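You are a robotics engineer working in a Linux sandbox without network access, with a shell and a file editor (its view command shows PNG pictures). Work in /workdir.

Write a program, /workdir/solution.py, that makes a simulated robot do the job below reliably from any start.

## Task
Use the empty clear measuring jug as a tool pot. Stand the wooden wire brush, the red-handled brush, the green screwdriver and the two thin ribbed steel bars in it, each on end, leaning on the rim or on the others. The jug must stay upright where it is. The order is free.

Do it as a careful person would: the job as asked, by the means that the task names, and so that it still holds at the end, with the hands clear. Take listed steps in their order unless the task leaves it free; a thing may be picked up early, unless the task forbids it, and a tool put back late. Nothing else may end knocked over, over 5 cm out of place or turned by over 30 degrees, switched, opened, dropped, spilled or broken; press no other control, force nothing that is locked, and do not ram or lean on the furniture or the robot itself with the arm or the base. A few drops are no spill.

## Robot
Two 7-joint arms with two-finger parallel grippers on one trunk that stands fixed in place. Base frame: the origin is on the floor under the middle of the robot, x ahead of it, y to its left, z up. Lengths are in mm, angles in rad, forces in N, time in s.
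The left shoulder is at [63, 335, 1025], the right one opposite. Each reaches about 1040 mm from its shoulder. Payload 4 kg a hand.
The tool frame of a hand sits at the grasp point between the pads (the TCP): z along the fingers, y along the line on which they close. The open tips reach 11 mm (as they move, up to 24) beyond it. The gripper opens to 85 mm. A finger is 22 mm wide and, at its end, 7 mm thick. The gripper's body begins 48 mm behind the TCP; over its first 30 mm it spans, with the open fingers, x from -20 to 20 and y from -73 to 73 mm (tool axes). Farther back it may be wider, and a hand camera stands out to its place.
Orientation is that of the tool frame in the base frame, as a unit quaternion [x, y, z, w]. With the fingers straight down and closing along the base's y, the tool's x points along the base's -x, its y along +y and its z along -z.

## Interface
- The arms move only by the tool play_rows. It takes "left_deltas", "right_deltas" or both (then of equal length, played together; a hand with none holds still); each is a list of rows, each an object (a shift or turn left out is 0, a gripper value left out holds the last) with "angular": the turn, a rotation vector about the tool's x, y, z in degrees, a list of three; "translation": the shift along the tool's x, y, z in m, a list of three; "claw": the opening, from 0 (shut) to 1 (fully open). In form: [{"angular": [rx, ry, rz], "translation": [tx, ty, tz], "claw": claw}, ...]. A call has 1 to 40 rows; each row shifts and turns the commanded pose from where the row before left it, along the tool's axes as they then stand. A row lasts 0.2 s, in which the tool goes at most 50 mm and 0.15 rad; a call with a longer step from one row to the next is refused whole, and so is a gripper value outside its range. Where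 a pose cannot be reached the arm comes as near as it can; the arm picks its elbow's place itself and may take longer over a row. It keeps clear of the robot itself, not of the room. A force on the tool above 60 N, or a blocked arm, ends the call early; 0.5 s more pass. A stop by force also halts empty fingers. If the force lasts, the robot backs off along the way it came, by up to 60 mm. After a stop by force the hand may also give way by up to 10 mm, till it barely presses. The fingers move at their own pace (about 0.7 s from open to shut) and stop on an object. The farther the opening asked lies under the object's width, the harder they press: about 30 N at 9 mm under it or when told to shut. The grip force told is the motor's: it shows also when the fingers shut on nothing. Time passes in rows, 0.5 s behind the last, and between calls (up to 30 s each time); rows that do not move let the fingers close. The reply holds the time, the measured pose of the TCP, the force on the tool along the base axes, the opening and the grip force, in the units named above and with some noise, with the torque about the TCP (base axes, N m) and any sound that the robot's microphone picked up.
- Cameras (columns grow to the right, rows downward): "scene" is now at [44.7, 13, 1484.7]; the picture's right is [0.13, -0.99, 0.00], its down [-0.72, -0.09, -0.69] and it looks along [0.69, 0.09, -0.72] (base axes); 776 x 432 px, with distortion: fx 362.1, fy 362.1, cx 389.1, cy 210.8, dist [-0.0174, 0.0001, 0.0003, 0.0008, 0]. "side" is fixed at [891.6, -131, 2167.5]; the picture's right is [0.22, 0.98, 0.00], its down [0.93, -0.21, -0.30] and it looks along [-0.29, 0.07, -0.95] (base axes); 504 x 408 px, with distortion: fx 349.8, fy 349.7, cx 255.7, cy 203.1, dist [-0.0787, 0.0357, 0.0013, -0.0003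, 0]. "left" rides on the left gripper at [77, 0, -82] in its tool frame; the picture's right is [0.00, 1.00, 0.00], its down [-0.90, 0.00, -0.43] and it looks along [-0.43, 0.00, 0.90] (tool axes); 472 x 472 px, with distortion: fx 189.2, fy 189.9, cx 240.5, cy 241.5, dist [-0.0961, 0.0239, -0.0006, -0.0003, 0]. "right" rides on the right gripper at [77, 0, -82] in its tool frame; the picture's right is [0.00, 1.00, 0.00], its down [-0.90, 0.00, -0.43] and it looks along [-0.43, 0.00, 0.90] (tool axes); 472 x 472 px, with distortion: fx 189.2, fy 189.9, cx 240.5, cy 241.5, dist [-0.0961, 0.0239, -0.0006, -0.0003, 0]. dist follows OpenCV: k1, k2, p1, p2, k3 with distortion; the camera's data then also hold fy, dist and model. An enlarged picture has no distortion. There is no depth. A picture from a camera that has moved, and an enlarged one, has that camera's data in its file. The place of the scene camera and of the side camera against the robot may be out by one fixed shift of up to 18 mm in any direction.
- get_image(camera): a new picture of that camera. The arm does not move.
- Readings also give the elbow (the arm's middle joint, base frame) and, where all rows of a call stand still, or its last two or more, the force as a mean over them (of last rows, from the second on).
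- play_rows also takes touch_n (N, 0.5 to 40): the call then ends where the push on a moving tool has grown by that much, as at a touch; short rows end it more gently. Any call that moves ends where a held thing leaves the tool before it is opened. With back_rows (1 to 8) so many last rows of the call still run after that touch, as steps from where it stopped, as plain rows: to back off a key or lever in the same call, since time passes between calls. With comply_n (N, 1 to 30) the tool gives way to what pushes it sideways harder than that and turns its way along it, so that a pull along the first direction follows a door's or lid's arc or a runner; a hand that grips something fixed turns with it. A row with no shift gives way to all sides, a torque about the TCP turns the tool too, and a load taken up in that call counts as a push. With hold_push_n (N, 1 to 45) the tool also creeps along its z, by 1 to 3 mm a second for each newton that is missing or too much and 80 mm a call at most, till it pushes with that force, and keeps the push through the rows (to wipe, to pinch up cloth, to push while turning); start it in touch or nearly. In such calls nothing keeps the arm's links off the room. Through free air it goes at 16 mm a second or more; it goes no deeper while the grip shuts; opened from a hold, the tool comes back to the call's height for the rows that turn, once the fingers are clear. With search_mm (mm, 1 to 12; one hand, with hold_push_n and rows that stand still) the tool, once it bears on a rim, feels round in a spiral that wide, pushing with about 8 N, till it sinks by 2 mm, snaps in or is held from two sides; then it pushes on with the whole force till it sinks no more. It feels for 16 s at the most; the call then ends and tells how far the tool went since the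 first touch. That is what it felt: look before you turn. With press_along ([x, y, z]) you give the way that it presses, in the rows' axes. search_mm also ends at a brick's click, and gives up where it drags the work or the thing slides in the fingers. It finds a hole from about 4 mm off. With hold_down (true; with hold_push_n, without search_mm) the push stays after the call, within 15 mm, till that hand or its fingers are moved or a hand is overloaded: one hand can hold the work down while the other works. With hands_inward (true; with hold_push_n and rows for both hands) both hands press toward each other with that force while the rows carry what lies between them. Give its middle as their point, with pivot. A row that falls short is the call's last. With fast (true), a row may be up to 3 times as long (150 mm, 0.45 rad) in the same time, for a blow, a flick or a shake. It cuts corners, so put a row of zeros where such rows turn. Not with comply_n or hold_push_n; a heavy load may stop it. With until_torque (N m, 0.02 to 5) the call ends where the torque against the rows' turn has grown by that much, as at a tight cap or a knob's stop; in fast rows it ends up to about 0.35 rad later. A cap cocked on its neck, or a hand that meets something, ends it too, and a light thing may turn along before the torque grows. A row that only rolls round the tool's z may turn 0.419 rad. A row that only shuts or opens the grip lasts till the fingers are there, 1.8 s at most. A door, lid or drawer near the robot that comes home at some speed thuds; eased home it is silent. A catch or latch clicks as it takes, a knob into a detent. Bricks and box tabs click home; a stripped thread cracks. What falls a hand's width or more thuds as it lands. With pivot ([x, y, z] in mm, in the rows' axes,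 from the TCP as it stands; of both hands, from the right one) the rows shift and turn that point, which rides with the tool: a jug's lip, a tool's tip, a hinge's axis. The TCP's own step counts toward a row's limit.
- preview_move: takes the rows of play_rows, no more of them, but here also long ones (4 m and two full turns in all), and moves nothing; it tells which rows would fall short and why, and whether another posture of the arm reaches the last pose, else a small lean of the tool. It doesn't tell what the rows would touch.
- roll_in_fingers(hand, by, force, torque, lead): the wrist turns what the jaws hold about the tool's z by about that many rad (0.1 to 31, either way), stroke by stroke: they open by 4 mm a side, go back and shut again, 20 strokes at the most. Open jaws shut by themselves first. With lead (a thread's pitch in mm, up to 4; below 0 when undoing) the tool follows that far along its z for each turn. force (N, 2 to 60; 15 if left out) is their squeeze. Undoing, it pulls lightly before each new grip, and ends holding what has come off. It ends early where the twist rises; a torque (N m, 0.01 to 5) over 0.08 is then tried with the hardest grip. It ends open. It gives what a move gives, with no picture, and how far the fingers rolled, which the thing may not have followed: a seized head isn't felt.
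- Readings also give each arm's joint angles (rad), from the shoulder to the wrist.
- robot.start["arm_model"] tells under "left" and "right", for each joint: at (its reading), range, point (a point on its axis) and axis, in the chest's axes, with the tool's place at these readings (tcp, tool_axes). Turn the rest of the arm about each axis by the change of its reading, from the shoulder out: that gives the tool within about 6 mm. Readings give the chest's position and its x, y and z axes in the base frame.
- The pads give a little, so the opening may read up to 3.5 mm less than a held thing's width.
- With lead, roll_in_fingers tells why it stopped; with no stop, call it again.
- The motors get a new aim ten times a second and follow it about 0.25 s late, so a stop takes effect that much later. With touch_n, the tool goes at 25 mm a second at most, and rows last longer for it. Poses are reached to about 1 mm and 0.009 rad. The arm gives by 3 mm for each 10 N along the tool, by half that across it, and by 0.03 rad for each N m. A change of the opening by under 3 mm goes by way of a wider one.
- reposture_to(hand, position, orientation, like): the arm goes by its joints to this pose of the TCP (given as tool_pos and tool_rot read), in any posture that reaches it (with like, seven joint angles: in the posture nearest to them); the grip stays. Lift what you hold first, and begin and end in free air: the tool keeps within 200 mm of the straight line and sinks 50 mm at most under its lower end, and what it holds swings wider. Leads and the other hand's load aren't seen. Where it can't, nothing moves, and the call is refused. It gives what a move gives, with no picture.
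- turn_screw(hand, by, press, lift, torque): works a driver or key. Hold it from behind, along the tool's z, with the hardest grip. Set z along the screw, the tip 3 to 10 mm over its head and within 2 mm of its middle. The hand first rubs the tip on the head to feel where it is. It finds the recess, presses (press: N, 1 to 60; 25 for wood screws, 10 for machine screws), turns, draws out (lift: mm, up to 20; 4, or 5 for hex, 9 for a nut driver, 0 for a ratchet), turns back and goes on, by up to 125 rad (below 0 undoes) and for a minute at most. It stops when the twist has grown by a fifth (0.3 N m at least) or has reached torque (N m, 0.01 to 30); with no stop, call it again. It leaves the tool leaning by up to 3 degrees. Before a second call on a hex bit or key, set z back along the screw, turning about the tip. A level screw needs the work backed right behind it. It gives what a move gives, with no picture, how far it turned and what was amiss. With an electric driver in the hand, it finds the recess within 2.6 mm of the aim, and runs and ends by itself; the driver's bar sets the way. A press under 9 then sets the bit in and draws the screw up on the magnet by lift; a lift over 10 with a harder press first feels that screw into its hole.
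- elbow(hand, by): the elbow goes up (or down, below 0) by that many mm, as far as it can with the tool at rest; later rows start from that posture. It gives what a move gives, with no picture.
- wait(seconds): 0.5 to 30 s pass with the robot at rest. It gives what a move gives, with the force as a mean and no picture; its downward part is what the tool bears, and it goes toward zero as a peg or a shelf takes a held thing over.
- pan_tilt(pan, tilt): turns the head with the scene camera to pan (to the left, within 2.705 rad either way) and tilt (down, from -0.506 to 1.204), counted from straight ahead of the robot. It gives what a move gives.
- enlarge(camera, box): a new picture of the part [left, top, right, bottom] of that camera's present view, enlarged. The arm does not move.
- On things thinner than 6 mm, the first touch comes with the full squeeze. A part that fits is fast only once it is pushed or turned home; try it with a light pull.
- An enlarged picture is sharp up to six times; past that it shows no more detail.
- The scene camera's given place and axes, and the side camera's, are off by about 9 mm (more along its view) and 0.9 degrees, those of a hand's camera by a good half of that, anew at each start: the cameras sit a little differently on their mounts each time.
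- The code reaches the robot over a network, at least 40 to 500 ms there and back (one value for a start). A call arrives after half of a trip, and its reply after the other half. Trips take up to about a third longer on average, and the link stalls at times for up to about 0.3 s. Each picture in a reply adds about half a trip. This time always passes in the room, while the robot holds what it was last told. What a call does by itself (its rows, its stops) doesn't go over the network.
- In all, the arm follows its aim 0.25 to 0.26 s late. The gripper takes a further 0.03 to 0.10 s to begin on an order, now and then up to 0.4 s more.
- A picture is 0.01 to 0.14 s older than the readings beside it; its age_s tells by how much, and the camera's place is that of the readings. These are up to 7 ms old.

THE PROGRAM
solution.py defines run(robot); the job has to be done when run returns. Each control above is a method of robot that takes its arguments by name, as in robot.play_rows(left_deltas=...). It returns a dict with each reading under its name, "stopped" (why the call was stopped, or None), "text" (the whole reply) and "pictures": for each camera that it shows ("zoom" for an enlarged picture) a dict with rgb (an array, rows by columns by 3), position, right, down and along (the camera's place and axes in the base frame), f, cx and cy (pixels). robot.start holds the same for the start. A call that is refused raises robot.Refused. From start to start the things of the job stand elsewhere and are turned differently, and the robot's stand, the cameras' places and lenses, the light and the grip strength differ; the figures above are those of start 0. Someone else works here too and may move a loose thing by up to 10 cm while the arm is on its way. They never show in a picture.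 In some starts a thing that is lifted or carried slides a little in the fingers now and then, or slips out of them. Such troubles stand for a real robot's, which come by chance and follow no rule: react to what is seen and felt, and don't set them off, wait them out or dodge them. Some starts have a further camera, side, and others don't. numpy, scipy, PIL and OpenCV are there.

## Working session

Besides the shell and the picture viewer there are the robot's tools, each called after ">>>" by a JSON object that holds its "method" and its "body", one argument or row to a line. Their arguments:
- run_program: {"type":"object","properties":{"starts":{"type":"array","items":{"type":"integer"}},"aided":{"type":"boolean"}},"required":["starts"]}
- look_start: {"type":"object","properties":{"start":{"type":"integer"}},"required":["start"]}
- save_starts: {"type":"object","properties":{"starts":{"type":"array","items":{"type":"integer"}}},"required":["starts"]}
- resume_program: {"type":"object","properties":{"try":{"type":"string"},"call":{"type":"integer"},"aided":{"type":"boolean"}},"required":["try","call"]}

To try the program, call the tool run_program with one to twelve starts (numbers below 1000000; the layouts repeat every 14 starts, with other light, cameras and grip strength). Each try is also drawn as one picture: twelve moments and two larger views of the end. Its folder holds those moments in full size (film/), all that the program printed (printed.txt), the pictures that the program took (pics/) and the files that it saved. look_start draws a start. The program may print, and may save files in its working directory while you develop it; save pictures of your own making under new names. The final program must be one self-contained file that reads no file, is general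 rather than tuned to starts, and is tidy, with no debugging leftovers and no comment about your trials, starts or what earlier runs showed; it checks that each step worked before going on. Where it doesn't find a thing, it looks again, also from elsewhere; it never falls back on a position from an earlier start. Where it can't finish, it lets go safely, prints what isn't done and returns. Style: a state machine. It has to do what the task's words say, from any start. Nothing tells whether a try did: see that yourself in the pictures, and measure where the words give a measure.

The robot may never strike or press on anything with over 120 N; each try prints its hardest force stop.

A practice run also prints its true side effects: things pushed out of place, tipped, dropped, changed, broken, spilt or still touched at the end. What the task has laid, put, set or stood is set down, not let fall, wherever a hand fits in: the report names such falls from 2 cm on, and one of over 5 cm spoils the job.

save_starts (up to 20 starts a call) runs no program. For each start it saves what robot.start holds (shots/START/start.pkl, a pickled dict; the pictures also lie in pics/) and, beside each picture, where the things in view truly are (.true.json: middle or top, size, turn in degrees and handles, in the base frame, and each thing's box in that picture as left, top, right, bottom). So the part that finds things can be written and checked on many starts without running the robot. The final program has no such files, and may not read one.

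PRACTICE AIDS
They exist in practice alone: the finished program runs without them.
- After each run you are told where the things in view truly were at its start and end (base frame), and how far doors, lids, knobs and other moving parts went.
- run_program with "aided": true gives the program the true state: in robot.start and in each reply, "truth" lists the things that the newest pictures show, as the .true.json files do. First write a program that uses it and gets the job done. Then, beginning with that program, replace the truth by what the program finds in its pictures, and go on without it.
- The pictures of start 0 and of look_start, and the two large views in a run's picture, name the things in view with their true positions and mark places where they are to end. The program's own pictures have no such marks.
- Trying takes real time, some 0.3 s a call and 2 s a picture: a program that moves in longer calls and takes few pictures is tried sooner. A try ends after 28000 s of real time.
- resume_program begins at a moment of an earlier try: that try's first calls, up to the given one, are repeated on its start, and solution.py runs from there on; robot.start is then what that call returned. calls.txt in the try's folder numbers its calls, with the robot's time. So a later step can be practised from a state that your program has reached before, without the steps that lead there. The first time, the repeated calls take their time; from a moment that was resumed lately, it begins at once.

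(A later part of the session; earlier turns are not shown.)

View /workdir/pics/b.png

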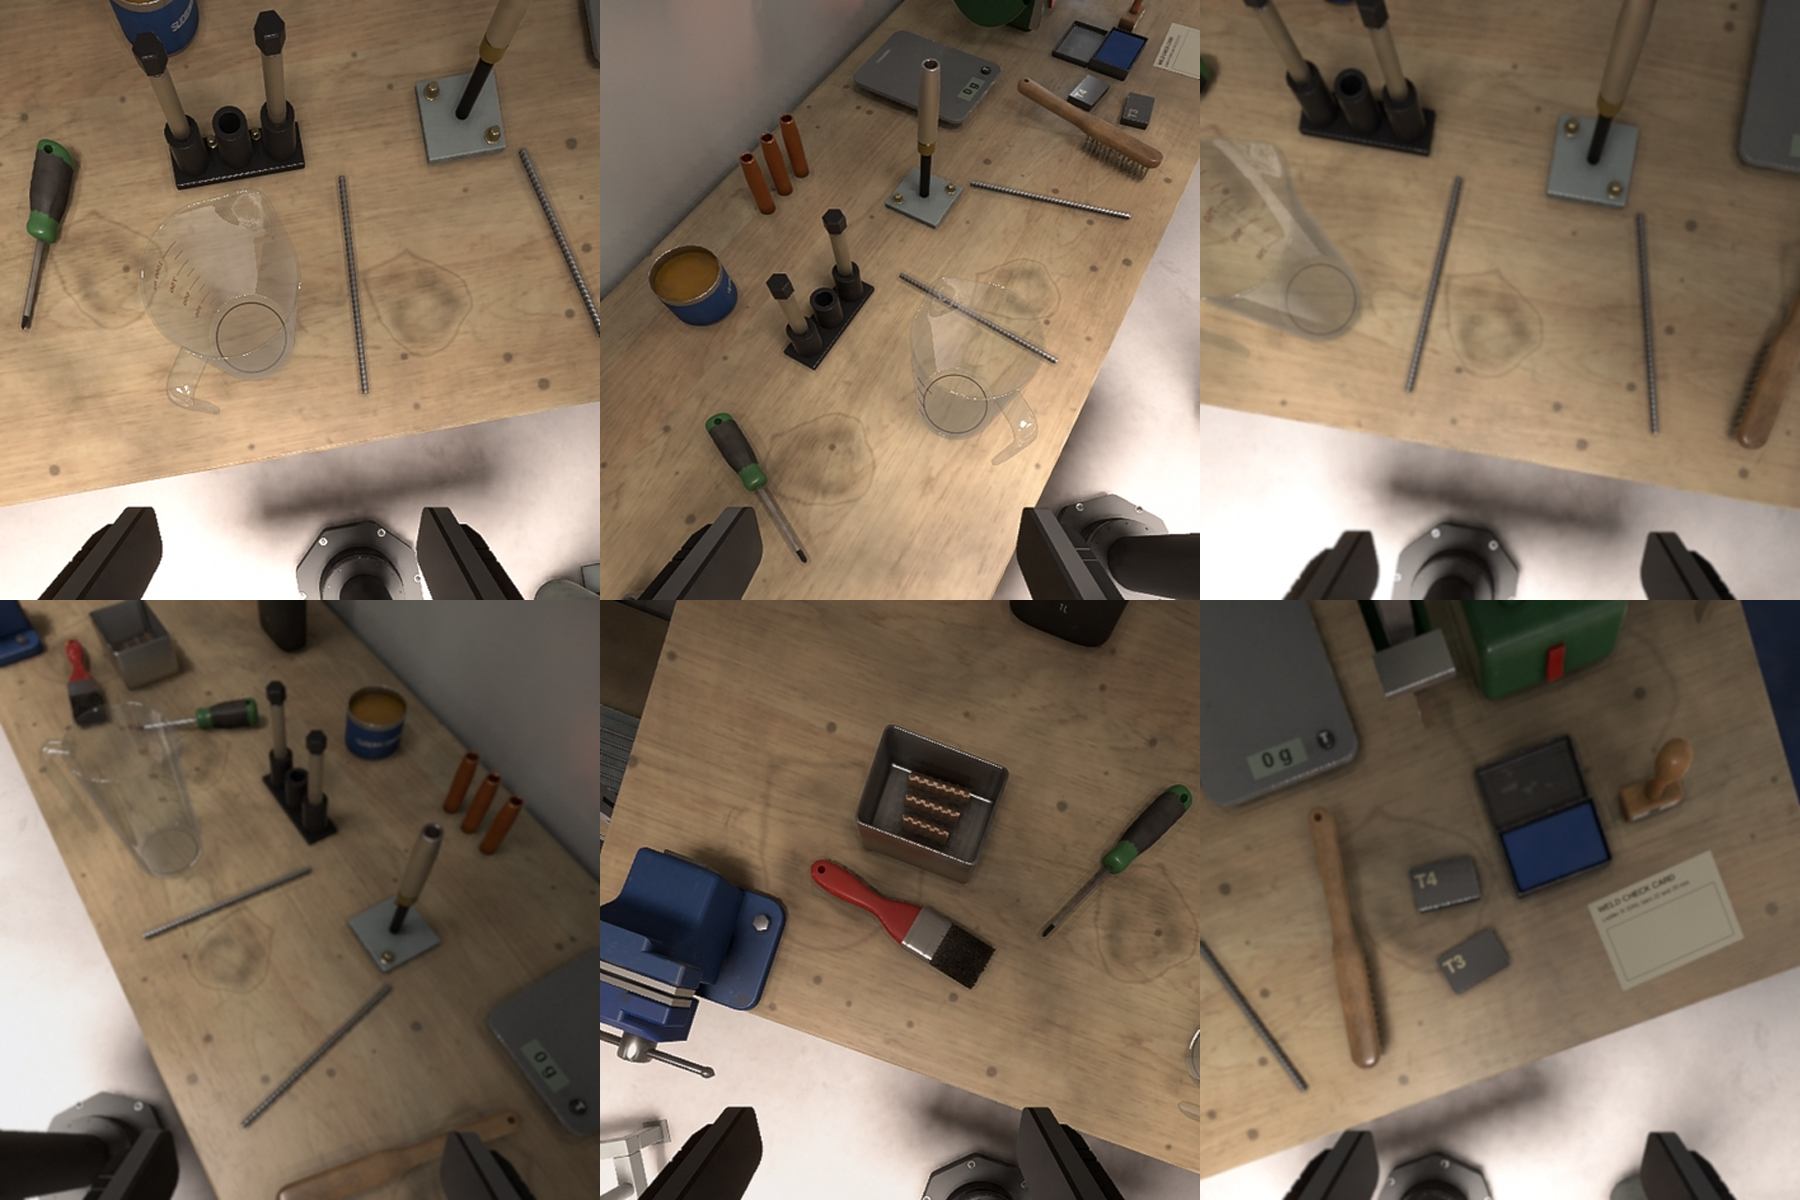

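```bash
cd /workdir; for s in 0 1 2 3 4 5 6 7 8 9 10 11; do stat -c '%n %w %y' runs/008_start$s/log.pkl | cut -c1-90; done; tail -3 runs/008_start0/calls.txt | cut -c1-200; python - <<'E'
import pickle,numpy as np
log=pickle.load(open('/workdir/runs/008_start0/log.pkl','rb'))
for i in (2,3,14,16):
    print({k:v for k,v in log[i].items() if k not in('rgb','reply','truth')})
for t in log[14]['truth']: print({k:v for k,v in t.items() if k not in('box','boxes')})
E
```

```text
runs/008_start0/log.pkl 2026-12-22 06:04:23.666016346 +0000 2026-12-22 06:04:23.674016346 
runs/008_start1/log.pkl 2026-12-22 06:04:26.910016482 +0000 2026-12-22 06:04:26.918016483 
runs/008_start2/log.pkl 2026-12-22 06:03:33.990014250 +0000 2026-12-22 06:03:34.010014251 
runs/008_start3/log.pkl 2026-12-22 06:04:53.454017602 +0000 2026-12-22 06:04:53.462017602 
runs/008_start4/log.pkl 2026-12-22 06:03:36.910014373 +0000 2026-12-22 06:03:36.918014374 
runs/008_start5/log.pkl 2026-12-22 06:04:57.022017752 +0000 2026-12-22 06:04:57.030017753 
runs/008_start6/log.pkl 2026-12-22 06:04:50.802017490 +0000 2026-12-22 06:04:50.806017490 
runs/008_start7/log.pkl 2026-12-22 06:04:54.898017663 +0000 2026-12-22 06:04:54.906017663 
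runs/008_start8/log.pkl 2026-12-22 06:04:17.770016097 +0000 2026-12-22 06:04:17.786016098 
runs/008_start9/log.pkl 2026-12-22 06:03:41.710014576 +0000 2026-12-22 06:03:41.714014576 
runs/008_start10/log.pkl 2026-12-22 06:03:41.126014551 +0000 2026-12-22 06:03:41.130014551
runs/008_start11/log.pkl 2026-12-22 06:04:19.526016171 +0000 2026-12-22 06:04:19.530513781
28 49.2 s enlarge
29 49.5 s enlarge
30 49.8 s enlarge
{'position': array([ 566.3,  105.1, 1306.7]), 'right': array([-0.1724, -0.9851,  0.0025]), 'down': array([-0.985 ,  0.1724,  0.0108]), 'along': array([-1.110e-02, -6.000e-04, -9.999e-01]), 'f': 189.2, 'cx': 240.5, 'cy': 241.5, 'fy': 189.9, 'dist': array([-0.0961,  0.0239, -0.0006, -0.0003,  0.    ]), 'model': 'radial', 'age_s': 0.017, 'cam': 'left'}
{'position': array([ 566.1,  105. , 1306.9]), 'right': array([-0.1728, -0.985 ,  0.0025]), 'down': array([-0.9849,  0.1728,  0.0104]), 'along': array([-1.070e-02, -6.000e-04, -9.999e-01]), 'f': 270.4, 'cx': 242.4, 'cy': 349.3, 'age_s': 0.028, 'cam': 'left'}
{'position': array([ 5.250e+01, -1.000e-01,  1.496e+03]), 'right': array([-8.e-04, -1.e+00,  0.e+00]), 'down': array([-6.446e-01,  5.000e-04, -7.645e-01]), 'along': array([ 7.645e-01, -6.000e-04, -6.446e-01]), 'f': 362.1, 'cx': 389.1, 'cy': 210.8, 'fy': 362.1, 'dist': array([-0.0174,  0.0001,  0.0003,  0.0008,  0.    ]), 'model': 'radial', 'age_s': 0.019, 'cam': 'scene'}
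{'position': array([ 5.250e+01, -1.000e-01,  1.496e+03]), 'right': array([-8.e-04, -1.e+00,  0.e+00]), 'down': array([-6.446e-01,  5.000e-04, -7.645e-01]), 'along': array([ 7.645e-01, -6.000e-04, -6.446e-01]), 'f': 972.2, 'cx': 416.8, 'cy': 212.2, 'age_s': 0.03, 'cam': 'scene'}
{'name': 'wire brush', 'centre': [728.0, -376.0, 920.0], 'size': [266.0, 30.0, 40.0], 'yaw': 155.0, 'tilt': 0, 'foot_top_z': [900.0, 940.0], 'handles': [[797.0, -408.0, 933.0]]}
{'name': 'measuring jug', 'centre': [716.0, 77.0, 972.0], 'size': [173.0, 120.0, 145.0], 'yaw': 2.0, 'tilt': 0, 'foot_top_z': [900.0, 1045.0], 'handles': [[796.0, 80.0, 980.0]]}
{'name': 'grease brush', 'centre': [573.0, 475.0, 908.0], 'size': [220.0, 51.0, 17.0], 'yaw': -80.0, 'tilt': 0, 'foot_top_z': [900.0, 917.0], 'handles': [[562.0, 538.0, 908.0]]}
{'name': 'cross screwdriver', 'centre': [817.0, 412.0, 915.0], 'size': [204.0, 34.0, 31.0], 'yaw': 173.0, 'tilt': 0, 'foot_top_z': [900.0, 931.0], 'handles': [[873.0, 405.0, 915.0]]}
{'name': 'ribbed cross bar', 'centre': [649.0, -255.0, 904.0], 'size': [250.0, 7.0, 7.0], 'yaw': 178.0, 'tilt': 0, 'foot_top_z': [900.0, 907.0]}
{'name': 'ribbed cross bar', 'centre': [603.0, -165.0, 904.0], 'size': [250.0, 7.0, 7.0], 'yaw': 10.0, 'tilt': 0, 'foot_top_z': [900.0, 907.0]}
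{'name': 'steel test coupon', 'centre': [628.0, -500.0, 905.0], 'size': [70.0, 45.0, 10.0], 'yaw': -80.0, 'tilt': 0, 'foot_top_z': [900.0, 910.0]}
{'name': 'steel test coupon', 'centre': [718.0, -500.0, 905.0], 'size': [70.0, 45.0, 10.0], 'yaw': -97.0, 'tilt': 0, 'foot_top_z': [900.0, 910.0]}
{'name': 'rebar offcut', 'centre': [735.0, 560.0, 912.0], 'size': [44.0, 15.0, 15.0], 'yaw': -93.0, 'tilt': 0, 'foot_top_z': [904.0, 919.0]}
{'name': 'vice jaw', 'centre': [508.0, 760.0, 970.0], 'moves': 'slides', 'axis': [-1.0, 0.0, 0.0], 'now': -0.0, 'shut_open': [0.0, 80.0]}
{'name': 'rebar offcut', 'centre': [757.0, 560.0, 912.0], 'size': [52.0, 15.0, 15.0], 'yaw': -91.0, 'tilt': 0, 'foot_top_z': [904.0, 919.0]}
{'name': 'offcut tin', 'centre': [768.0, 560.0, 925.0], 'size': [130.0, 100.0, 50.0], 'yaw': -90.0, 'tilt': 0, 'foot_top_z': [900.0, 950.0]}
{'name': 'ink pad', 'centre': [748.0, -625.0, 908.0], 'size': [110.0, 144.0, 16.0], 'yaw': -90.0, 'tilt': 0, 'foot_top_z': [900.0, 916.0]}
{'name': 'rebar offcut', 'centre': [779.0, 560.0, 912.0], 'size': [60.0, 15.0, 15.0], 'yaw': -89.0, 'tilt': 0, 'foot_top_z': [904.0, 919.0]}
{'name': 'weld check card', 'centre': [598.0, -720.0, 900.0], 'size': [148.0, 105.0, 0.0], 'yaw': -86.0, 'tilt': 0, 'foot_top_z': [900.0, 900.0]}
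{'name': 'rebar offcut', 'centre': [801.0, 560.0, 912.0], 'size': [68.0, 15.0, 15.0], 'yaw': -87.0, 'tilt': 0, 'foot_top_z': [904.0, 919.0]}
```

```bash
mkdir -p /workdir/dev/src; cd /workdir/dev; cat > src/00_head.py <<'E'
"""Stand five tools on end in a clear measuring jug.

Lengths are in mm and angles in rad unless a name says degrees; places are in the base frame.
"""
import itertools
from dataclasses import dataclass

import cv2
import numpy as np
from scipy import ndimage
from scipy.optimize import least_squares
from scipy.spatial.transform import Rotation

UP = np.array([0.0, 0.0, 1.0])
HANDS = {"left": 1, "right": -1}


# ---------------------------------------------------------------- geometry

def unit(v):
    v = np.asarray(v, float)
    return v / np.maximum(np.linalg.norm(v, axis=-1, keepdims=True), 1e-9)


def dot(a, b):
    return np.sum(a * b, axis=-1)


def heading(angle):
    """Level unit vectors."""
    angle = np.asarray(angle, float)
    return np.stack([np.cos(angle), np.sin(angle), np.zeros_like(angle)], -1)


def turn(rotvec):
    return Rotation.from_rotvec(rotvec).as_matrix()


def blur(image, sigma):
    return cv2.GaussianBlur(image.astype(np.float32), (0, 0), sigma)


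def ramp(x, low, high):
    """0 at low and 1 at high, whichever is the greater."""
    return np.clip((x - low) / (high - low), 0, 1)


def disc(radius):
    return cv2.getStructuringElement(cv2.MORPH_ELLIPSE, (2 * int(radius) + 1,) * 2)


def refine(score, start, spread, rounds=8, count=120):
    """Climbs a score that takes many rows of parameters at once; returns the best row and its score."""
    rng = np.random.default_rng(0)
    best, spread = np.array(start, float), np.array(spread, float)
    for _ in range(rounds):
        rows = best + spread * rng.normal(size=(count, len(best))) * rng.uniform(0.2, 1, (count, 1))
        rows[0] = best
        values = score(rows)
        best, spread = rows[values.argmax()], spread * 0.72
    return best, values.max()

E
cat > src/10_view.py <<'E'

# ---------------------------------------------------------------- pictures

class Grid:
    """The map of the work area: rows run along x and columns along y."""
    STEP = 2.0
    LOW, HIGH = np.array([380.0, -820.0]), np.array([1200.0, 820.0])
    XY = np.stack(np.meshgrid(np.arange(LOW[0], HIGH[0], STEP), np.arange(LOW[1], HIGH[1], STEP),
                              indexing="ij"), -1)

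    @classmethod
    def plane(cls, z, stride=1):
        xy = cls.XY[::stride, ::stride]
        return np.dstack([xy, np.full(xy.shape[:2], z)])

    @classmethod
    def at(cls, image, points):
        cell = np.rint((points[..., :2] - cls.LOW) / cls.STEP).astype(int)
        return image[np.clip(cell[..., 0], 0, image.shape[0] - 1), np.clip(cell[..., 1], 0, image.shape[1] - 1)]


class View:
    """An enlarged, hence undistorted, picture and the camera that took it."""

    def __init__(self, camera, picture, mount):
        self.camera, self.rgb = camera, np.asarray(picture["rgb"])
        self.f, self.centre = picture["f"], np.array([picture["cx"], picture["cy"]])
        self.told = np.array(picture["position"], float), unit([picture[k] for k in ("right", "down", "along")])
        self.remount(mount)

    def remount(self, mount):
        """Corrects the told pose by a shift and a turn in the camera's own axes."""
        position, axes = self.told
        self.position, self.axes = position + mount[:3] @ axes, turn(mount[3:]).T @ axes

    def project(self, points):
        d = (points - self.position) @ self.axes.T
        return self.centre + self.f * d[..., :2] / np.maximum(d[..., 2:], 1)

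    def rays(self, pixels):
        return np.concatenate([(pixels - self.centre) / self.f, np.ones_like(pixels[..., :1])], -1) @ self.axes

    def ground(self, pixels, z):
        """Where the rays through these pixels meet the level z."""
        rays = self.rays(pixels)
        return self.position + rays * (z - self.position[2]) / np.minimum(rays[..., 2:], -1e-3)

    def pixels(self):
        rows, columns = self.rgb.shape[:2]
        return np.dstack(np.meshgrid(np.arange(columns), np.arange(rows))).astype(float)

    def sample(self, image, points):
        """The image's values at these points of the room; 0 outside the picture."""
        uv = self.project(points).astype(np.float32).reshape(-1, 2)
        padded = np.resize(uv, (-(-len(uv) // 1024), 1024, 2))
        values = cv2.remap(image, padded, None, cv2.INTER_LINEAR)
        return values.reshape(-1, *image.shape[2:])[:len(uv)].reshape(points.shape[:-1] + image.shape[2:])

    def read_colours(self, level):
        """Measures every pixel's colour and brightness against those of the bare bench near it."""
        logs = np.log(blur(self.rgb, 0.6) + 6)
        light = logs.mean(2)
        colour = np.dstack([logs[..., 0] - logs[..., 1], logs[..., 1] - logs[..., 2], light])
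        spot = self.ground(self.pixels(), level)[..., :2]
        within = np.all((spot > Grid.LOW) & (spot < Grid.HIGH), -1)
        wood = within & (colour[..., 0] > 0.02) & (colour[..., 0] + colour[..., 1] > 0.22) & (light > 3.7)
        if wood.sum() < 500:
            wood = np.ones_like(wood)
        typical = np.median(colour[wood], axis=0)
        wood &= np.all(np.abs(colour - typical) < (0.1, 0.12, 0.7), -1)
        for sigma, limits in ((12, (0.06, 0.08, 0.3)), (7, (0.045, 0.06, 0.22)), (6, (0.06, 0.08, 0.35))):
            weight = cv2.resize(np.dstack([colour * wood[..., None], wood]).astype(np.float32), None,
                                fx=0.25, fy=0.25, interpolation=cv2.INTER_AREA)
            weight = blur(weight, sigma) + 0.02 * blur(weight, 3 * sigma) + 1e-5 * np.append(typical, 1)
            bench = cv2.resize((weight[..., :3] / weight[..., 3:]).astype(np.float32), wood.shape[::-1])
            wood = within & np.all(np.abs(colour - bench) < limits, -1)
        self.colour, self.bench, self.bare = colour, bench, wood.astype(np.float32)
        self.relative = colour - bench


def match_grain(a, b, grain, level, reach):
    """Pixel pairs that show the same patch of bare bench in two views."""
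    half, pairs = 20, []
    (image_a, bare_a), (image_b, bare_b) = grain[a], grain[b]
    both = cv2.blur(bare_a * bare_b, (2 * half, 2 * half))
    edge = half + reach
    for i, j in itertools.product(range(edge, both.shape[0] - edge, 20), range(edge, both.shape[1] - edge, 20)):
        if both[i, j] < 0.7:
            continue
        fit = cv2.matchTemplate(image_b[i - edge:i + edge, j - edge:j + edge],
                                image_a[i - half:i + half, j - half:j + half], cv2.TM_CCOEFF_NORMED)
        r, c = np.unravel_index(fit.argmax(), fit.shape)
        if fit[r, c] > 0.55 and 0 < r < 2 * reach and 0 < c < 2 * reach:
            peak = [(v[2] - v[0]) / (4 * v[1] - 2 * v[0] - 2 * v[2] + 1e-6)
                    for v in (fit[r - 1:r + 2, c], fit[r, c - 1:c + 2])]
            here = np.append(Grid.XY[i, j], level)
            there = here + Grid.STEP * np.array([r - reach + peak[0], c - reach + peak[1], 0])
            pairs.append([a.project(here), b.project(there)])
    return np.array(pairs)


def calibrate(views, mounts, level):
    """Finds the cameras' mounting errors and the bench's height from the grain that the views share."""
    cameras = list(mounts)
    sigma = np.concatenate([[10, 10, 12] + [0.014] * 3 if c == "scene" else [3.5] * 3 + [0.008] * 3
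                            for c in cameras] + [[30]])
    x, nominal = np.zeros(len(sigma)), level

    def apply(x):
        values = x * sigma
        mounts.update(zip(cameras, values[:-1].reshape(-1, 6)))
        for view in views:
            view.remount(mounts[view.camera])
        return nominal + values[-1]

    def misfit(x):
        z = apply(x)
        gaps = np.vstack([(a.ground(p[:, 0], z) - b.ground(p[:, 1], z))[:, :2] for a, b, p in matches])
        size = np.linalg.norm(gaps, axis=1, keepdims=True) / tolerance + 1e-9
        return np.append(0.5 * gaps / tolerance * np.sqrt(np.log1p(size ** 2)) / size, x)

    for reach, tolerances in ((18, (8, 3, 1)), (4, (0.7,))):
        grain = {}
        for view in views:
            light, bare = np.moveaxis(view.sample(np.dstack([view.colour[..., 2], view.bare]), Grid.plane(level)), 2, 0)
            bare = cv2.erode((bare > 0.5).astype(np.float32), disc(1))
            fine, coarse = (blur(light * bare, s) / (blur(bare, s) + 1e-3) for s in (0.8, 4))
            grain[view] = np.clip(fine - coarse, -0.08, 0.08) * bare, bare
        matches = [(a, b, match_grain(a, b, grain, level, reach)) for a, b in itertools.combinations(views, 2)]
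        matches = [m for m in matches if len(m[2])]
        if not matches:
            break
        for tolerance in tolerances:
            x = least_squares(misfit, x, max_nfev=15).x
        level = apply(x)
    return level

E
cat > build.py <<'E'
import glob
open('/workdir/dev/sol.py','w').write(''.join(open(f).read() for f in sorted(glob.glob('/workdir/dev/src/*.py'))).rstrip()+'\n')
E
cat > t_cal.py <<'E'
import pickle,time,sys
from sol import *
def load(s,run='008'):
    log=pickle.load(open(f'/workdir/runs/{run}_start{s}/log.pkl','rb'))
    mounts={c:np.zeros(6) for c in('left','right','scene')}
    views=[View(p['cam'],p,mounts[p['cam']]) for p in log if 'dist' not in p]
    return log,views,mounts
if __name__=='__main__':
  np.set_printoptions(precision=1,suppress=True,linewidth=200)
  for s in range(12):
    log,views,mounts=load(s); t=time.time()
    for v in views: v.read_colours(900)
    t1=time.time()
    z=calibrate(views,mounts,900)
    print(s,'z %.1f'%z,[ (m*[1,1,1,57.3,57.3,57.3]) for m in mounts.values()],'%.1f %.1f'%(t1-t,time.time()-t1))
    pickle.dump((mounts,z),open(f'/tmp/cal{s}.pkl','wb'))
    if s in(0,11):
        acc=0;w=0
        for v in views:
            acc=acc+v.sample(v.rgb.astype(np.float32),Grid.plane(z)); w=w+v.sample(np.ones(v.rgb.shape[:2],np.float32),Grid.plane(z))
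        cv2.imwrite(f'/tmp/o{s}.png',np.vstack([(acc/(w[...,None]+1e-6))[::-1,::-1,::-1]]))
  cv2.imwrite('/workdir/pics/a.png',cv2.resize(np.vstack([cv2.imread(f'/tmp/o{s}.png') for s in(0,11)]),None,fx=1.7,fy=1.7))
E
python build.py; python t_cal.py
```

```text
0 z 901.7 [array([ 1.7,  1.4, -0.4,  0. ,  0. , -0.3]), array([ 3.3,  0.1,  4.6,  0.2, -0.3,  0.1]), array([12.5, 18.6,  7.6,  0.1, -0.8, -0.4])] 0.7 2.9
1 z 899.6 [array([ 4.7, -1.5,  5.8,  0.3,  0.2,  0.3]), array([-3.5,  5.6,  1.2, -0.2, -0.9, -0.2]), array([ 3.6,  9.3, -6.7,  0.4, -1.3,  0.7])] 0.6 2.8
2 z 901.2 [array([ 6.3, -1. , -6.9, -0.2, -0. , -0.1]), array([-7. ,  3.6,  5.3,  0.4,  0. ,  0.4]), array([10.5,  3. ,  7.6, -1.1, -0.5,  0.5])] 0.6 2.8
3 z 899.9 [array([ 4.1, -0.2,  0.3, -0.1,  0.2, -0.1]), array([-0.6,  5.1,  7. , -0.1,  0.1, -0. ]), array([-2.7, -5. , 26.2, -0.8, -0.3, -0.7])] 0.6 2.7
4 z 901.9 [array([-1.3,  4.9, -0.4,  0.1,  0.6,  0.3]), array([ 1. ,  3.4, -7.6, -0.1, -0.6, -0.3]), array([-12.5,   5.7, -18.1,  -0.1,  -0.1,   0.8])] 0.6 2.7
5 z 902.8 [array([0.6, 1.2, 0.3, 0.3, 0.5, 0.3]), array([ 1.7,  4.5,  1. , -0.8,  0.2,  0.1]), array([-9.9, -1. ,  0.1,  0.2,  0. ,  0.4])] 0.6 2.5
6 z 902.1 [array([ 0.1,  0.8, -1.1,  0. ,  0.2, -0.1]), array([ 3.8, -0.7, -7.7,  0. , -0. ,  0.1]), array([-5.3, -0.2, -5.4, -0.3,  0.5,  0.3])] 0.6 2.5
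7 z 902.1 [array([-3.4,  2.5, -0. ,  0.1, -0.4, -0.1]), array([-0.1, -3. ,  3.2, -0.4,  0. , -0.1]), array([ 9.7, 11.8, -1. , -0.1,  0.6,  0. ])] 0.6 2.6
8 z 901.8 [array([ -0.2,   1.6, -10.5,   0.1,   0.4,   0. ]), array([ 5.5, -5.3, -6.1,  0.1,  0.3, -0.3]), array([10. , 10.7, -7.6, -0.5,  0.2, -0.6])] 0.6 2.6
9 z 902.0 [array([ 8.5,  3.2, -7.7,  0.1, -0.4,  0.3]), array([-0.8,  5.3, -0.5,  0.2, -0.4,  0.4]), array([ -2.2,   8. , -24.8,   0.2,   0.2,  -0.1])] 0.6 2.6
10 z 900.3 [array([-5. ,  0.9, -6.9,  0.2, -0. ,  0.1]), array([-0.7, -3. , -7.1, -0.4,  0.1, -0.1]), array([12.7,  2.6,  4.7, -0.9,  0.8,  0.1])] 0.6 2.5
11 z 902.9 [array([ 5.4,  2.5,  0. ,  0. ,  0.2, -0. ]), array([ 0.7, -4. ,  5.3, -0.2, -0.2, -0.1]), array([ -4.3,   4.2, -16.8,   0.1,   0.2,   0.4])] 0.6 2.7[ WARN:0@4.123] global loadsave.cpp:1063 imwrite_ Unsupported depth image for selected encoder is fallbacked to CV_8U.
```

View /workdir/pics/a.png

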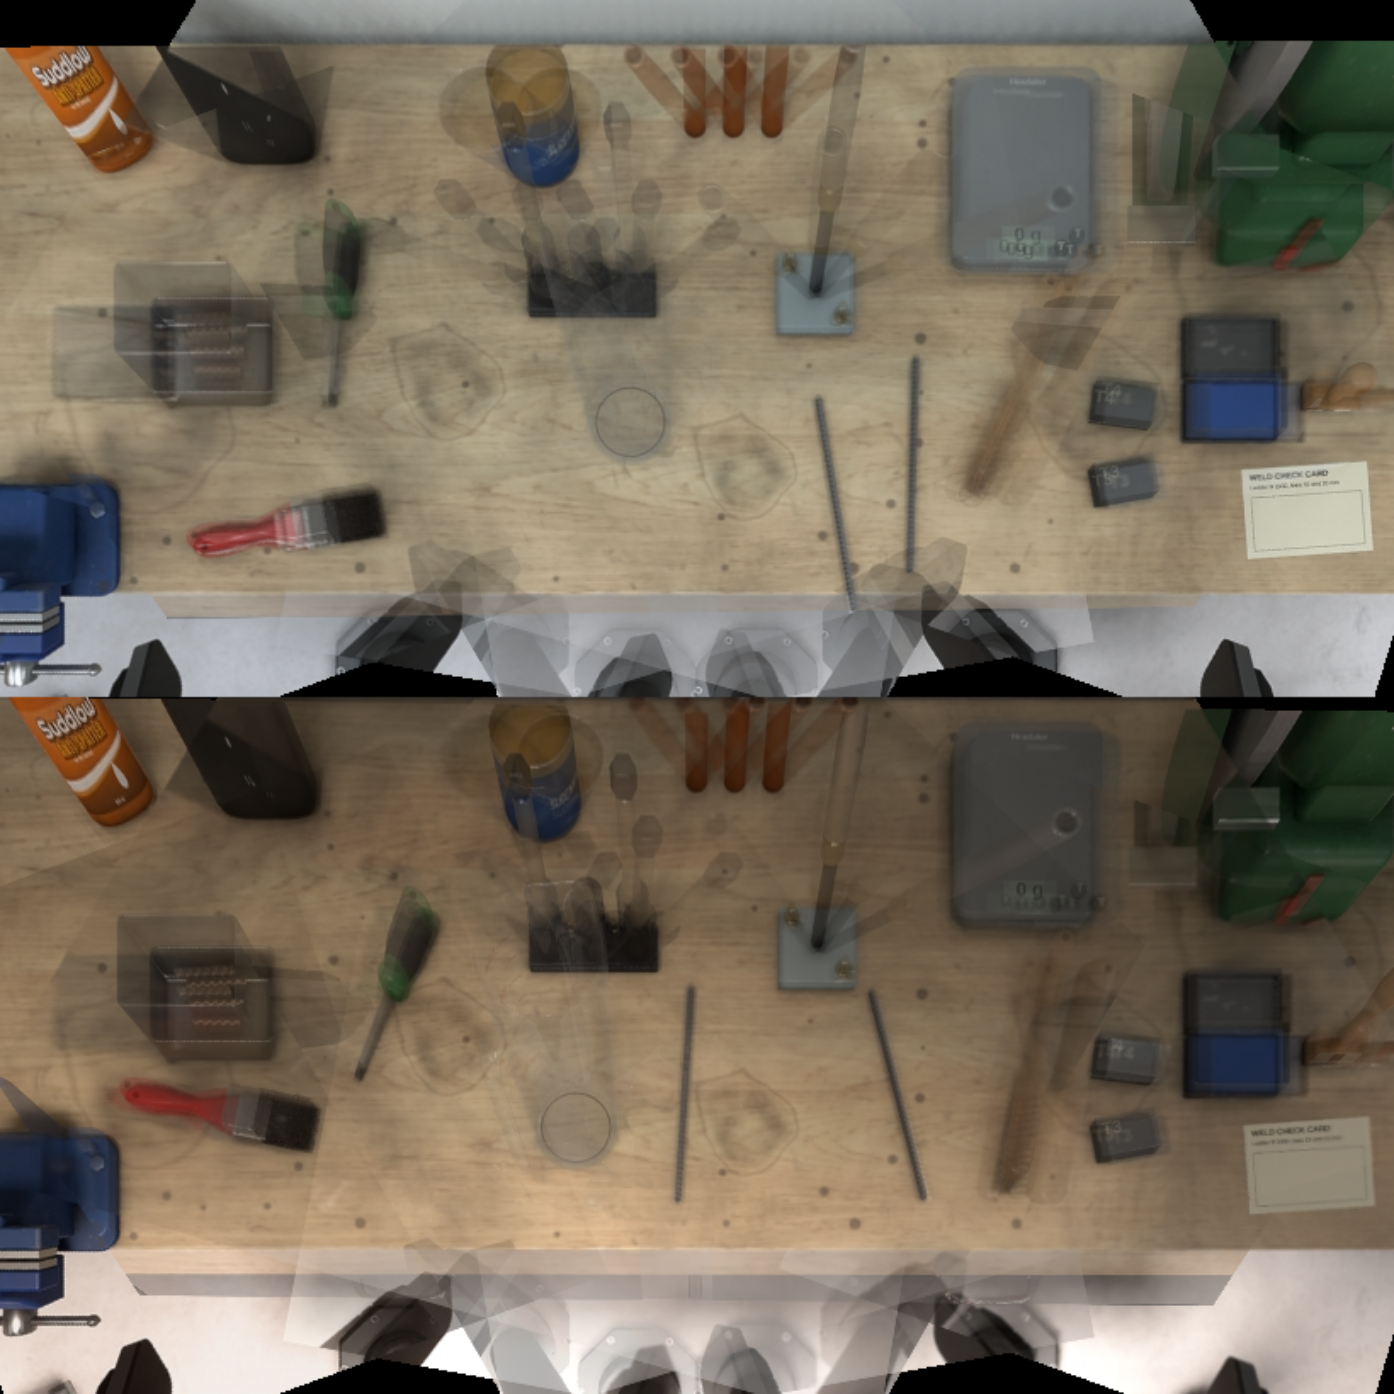

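```bash
cd /workdir/dev; cat > t_col.py <<'E'
from t_cal import *
def get(s,run='008'):
    log,views,mounts=load(s,run); mounts,z=pickle.load(open(f'/tmp/cal{s}.pkl','rb'))
    for v in views: v.remount(mounts[v.camera]); v.read_colours(z)
    return log,views,z
def truth(log):
    T={}
    for p in log:
        for t in p['truth'] or []:
            T[(t['name'],tuple(t.get('centre',(0,))))]=t
    return list(T.values())
if __name__=='__main__':
    rows=[]
    for s,i in((11,5),(6,3),(2,0),(9,7)):
        log,views,z=get(s); v=views[i]
        g=lambda x:np.dstack([np.clip(x,0,255)]*3)
        r=v.relative
        ims=[v.rgb[...,::-1],g(128+r[...,0]*700),g(128+r[...,1]*700),g(v.bare*255)]
        ims=[cv2.resize(i.astype(np.uint8)[:,-472:],(440,440)) for i in ims]
        rows.append(np.hstack(ims))
    cv2.imwrite('/workdir/pics/a.png',np.vstack(rows))
E
python t_col.py
```

```text
(no output)
```

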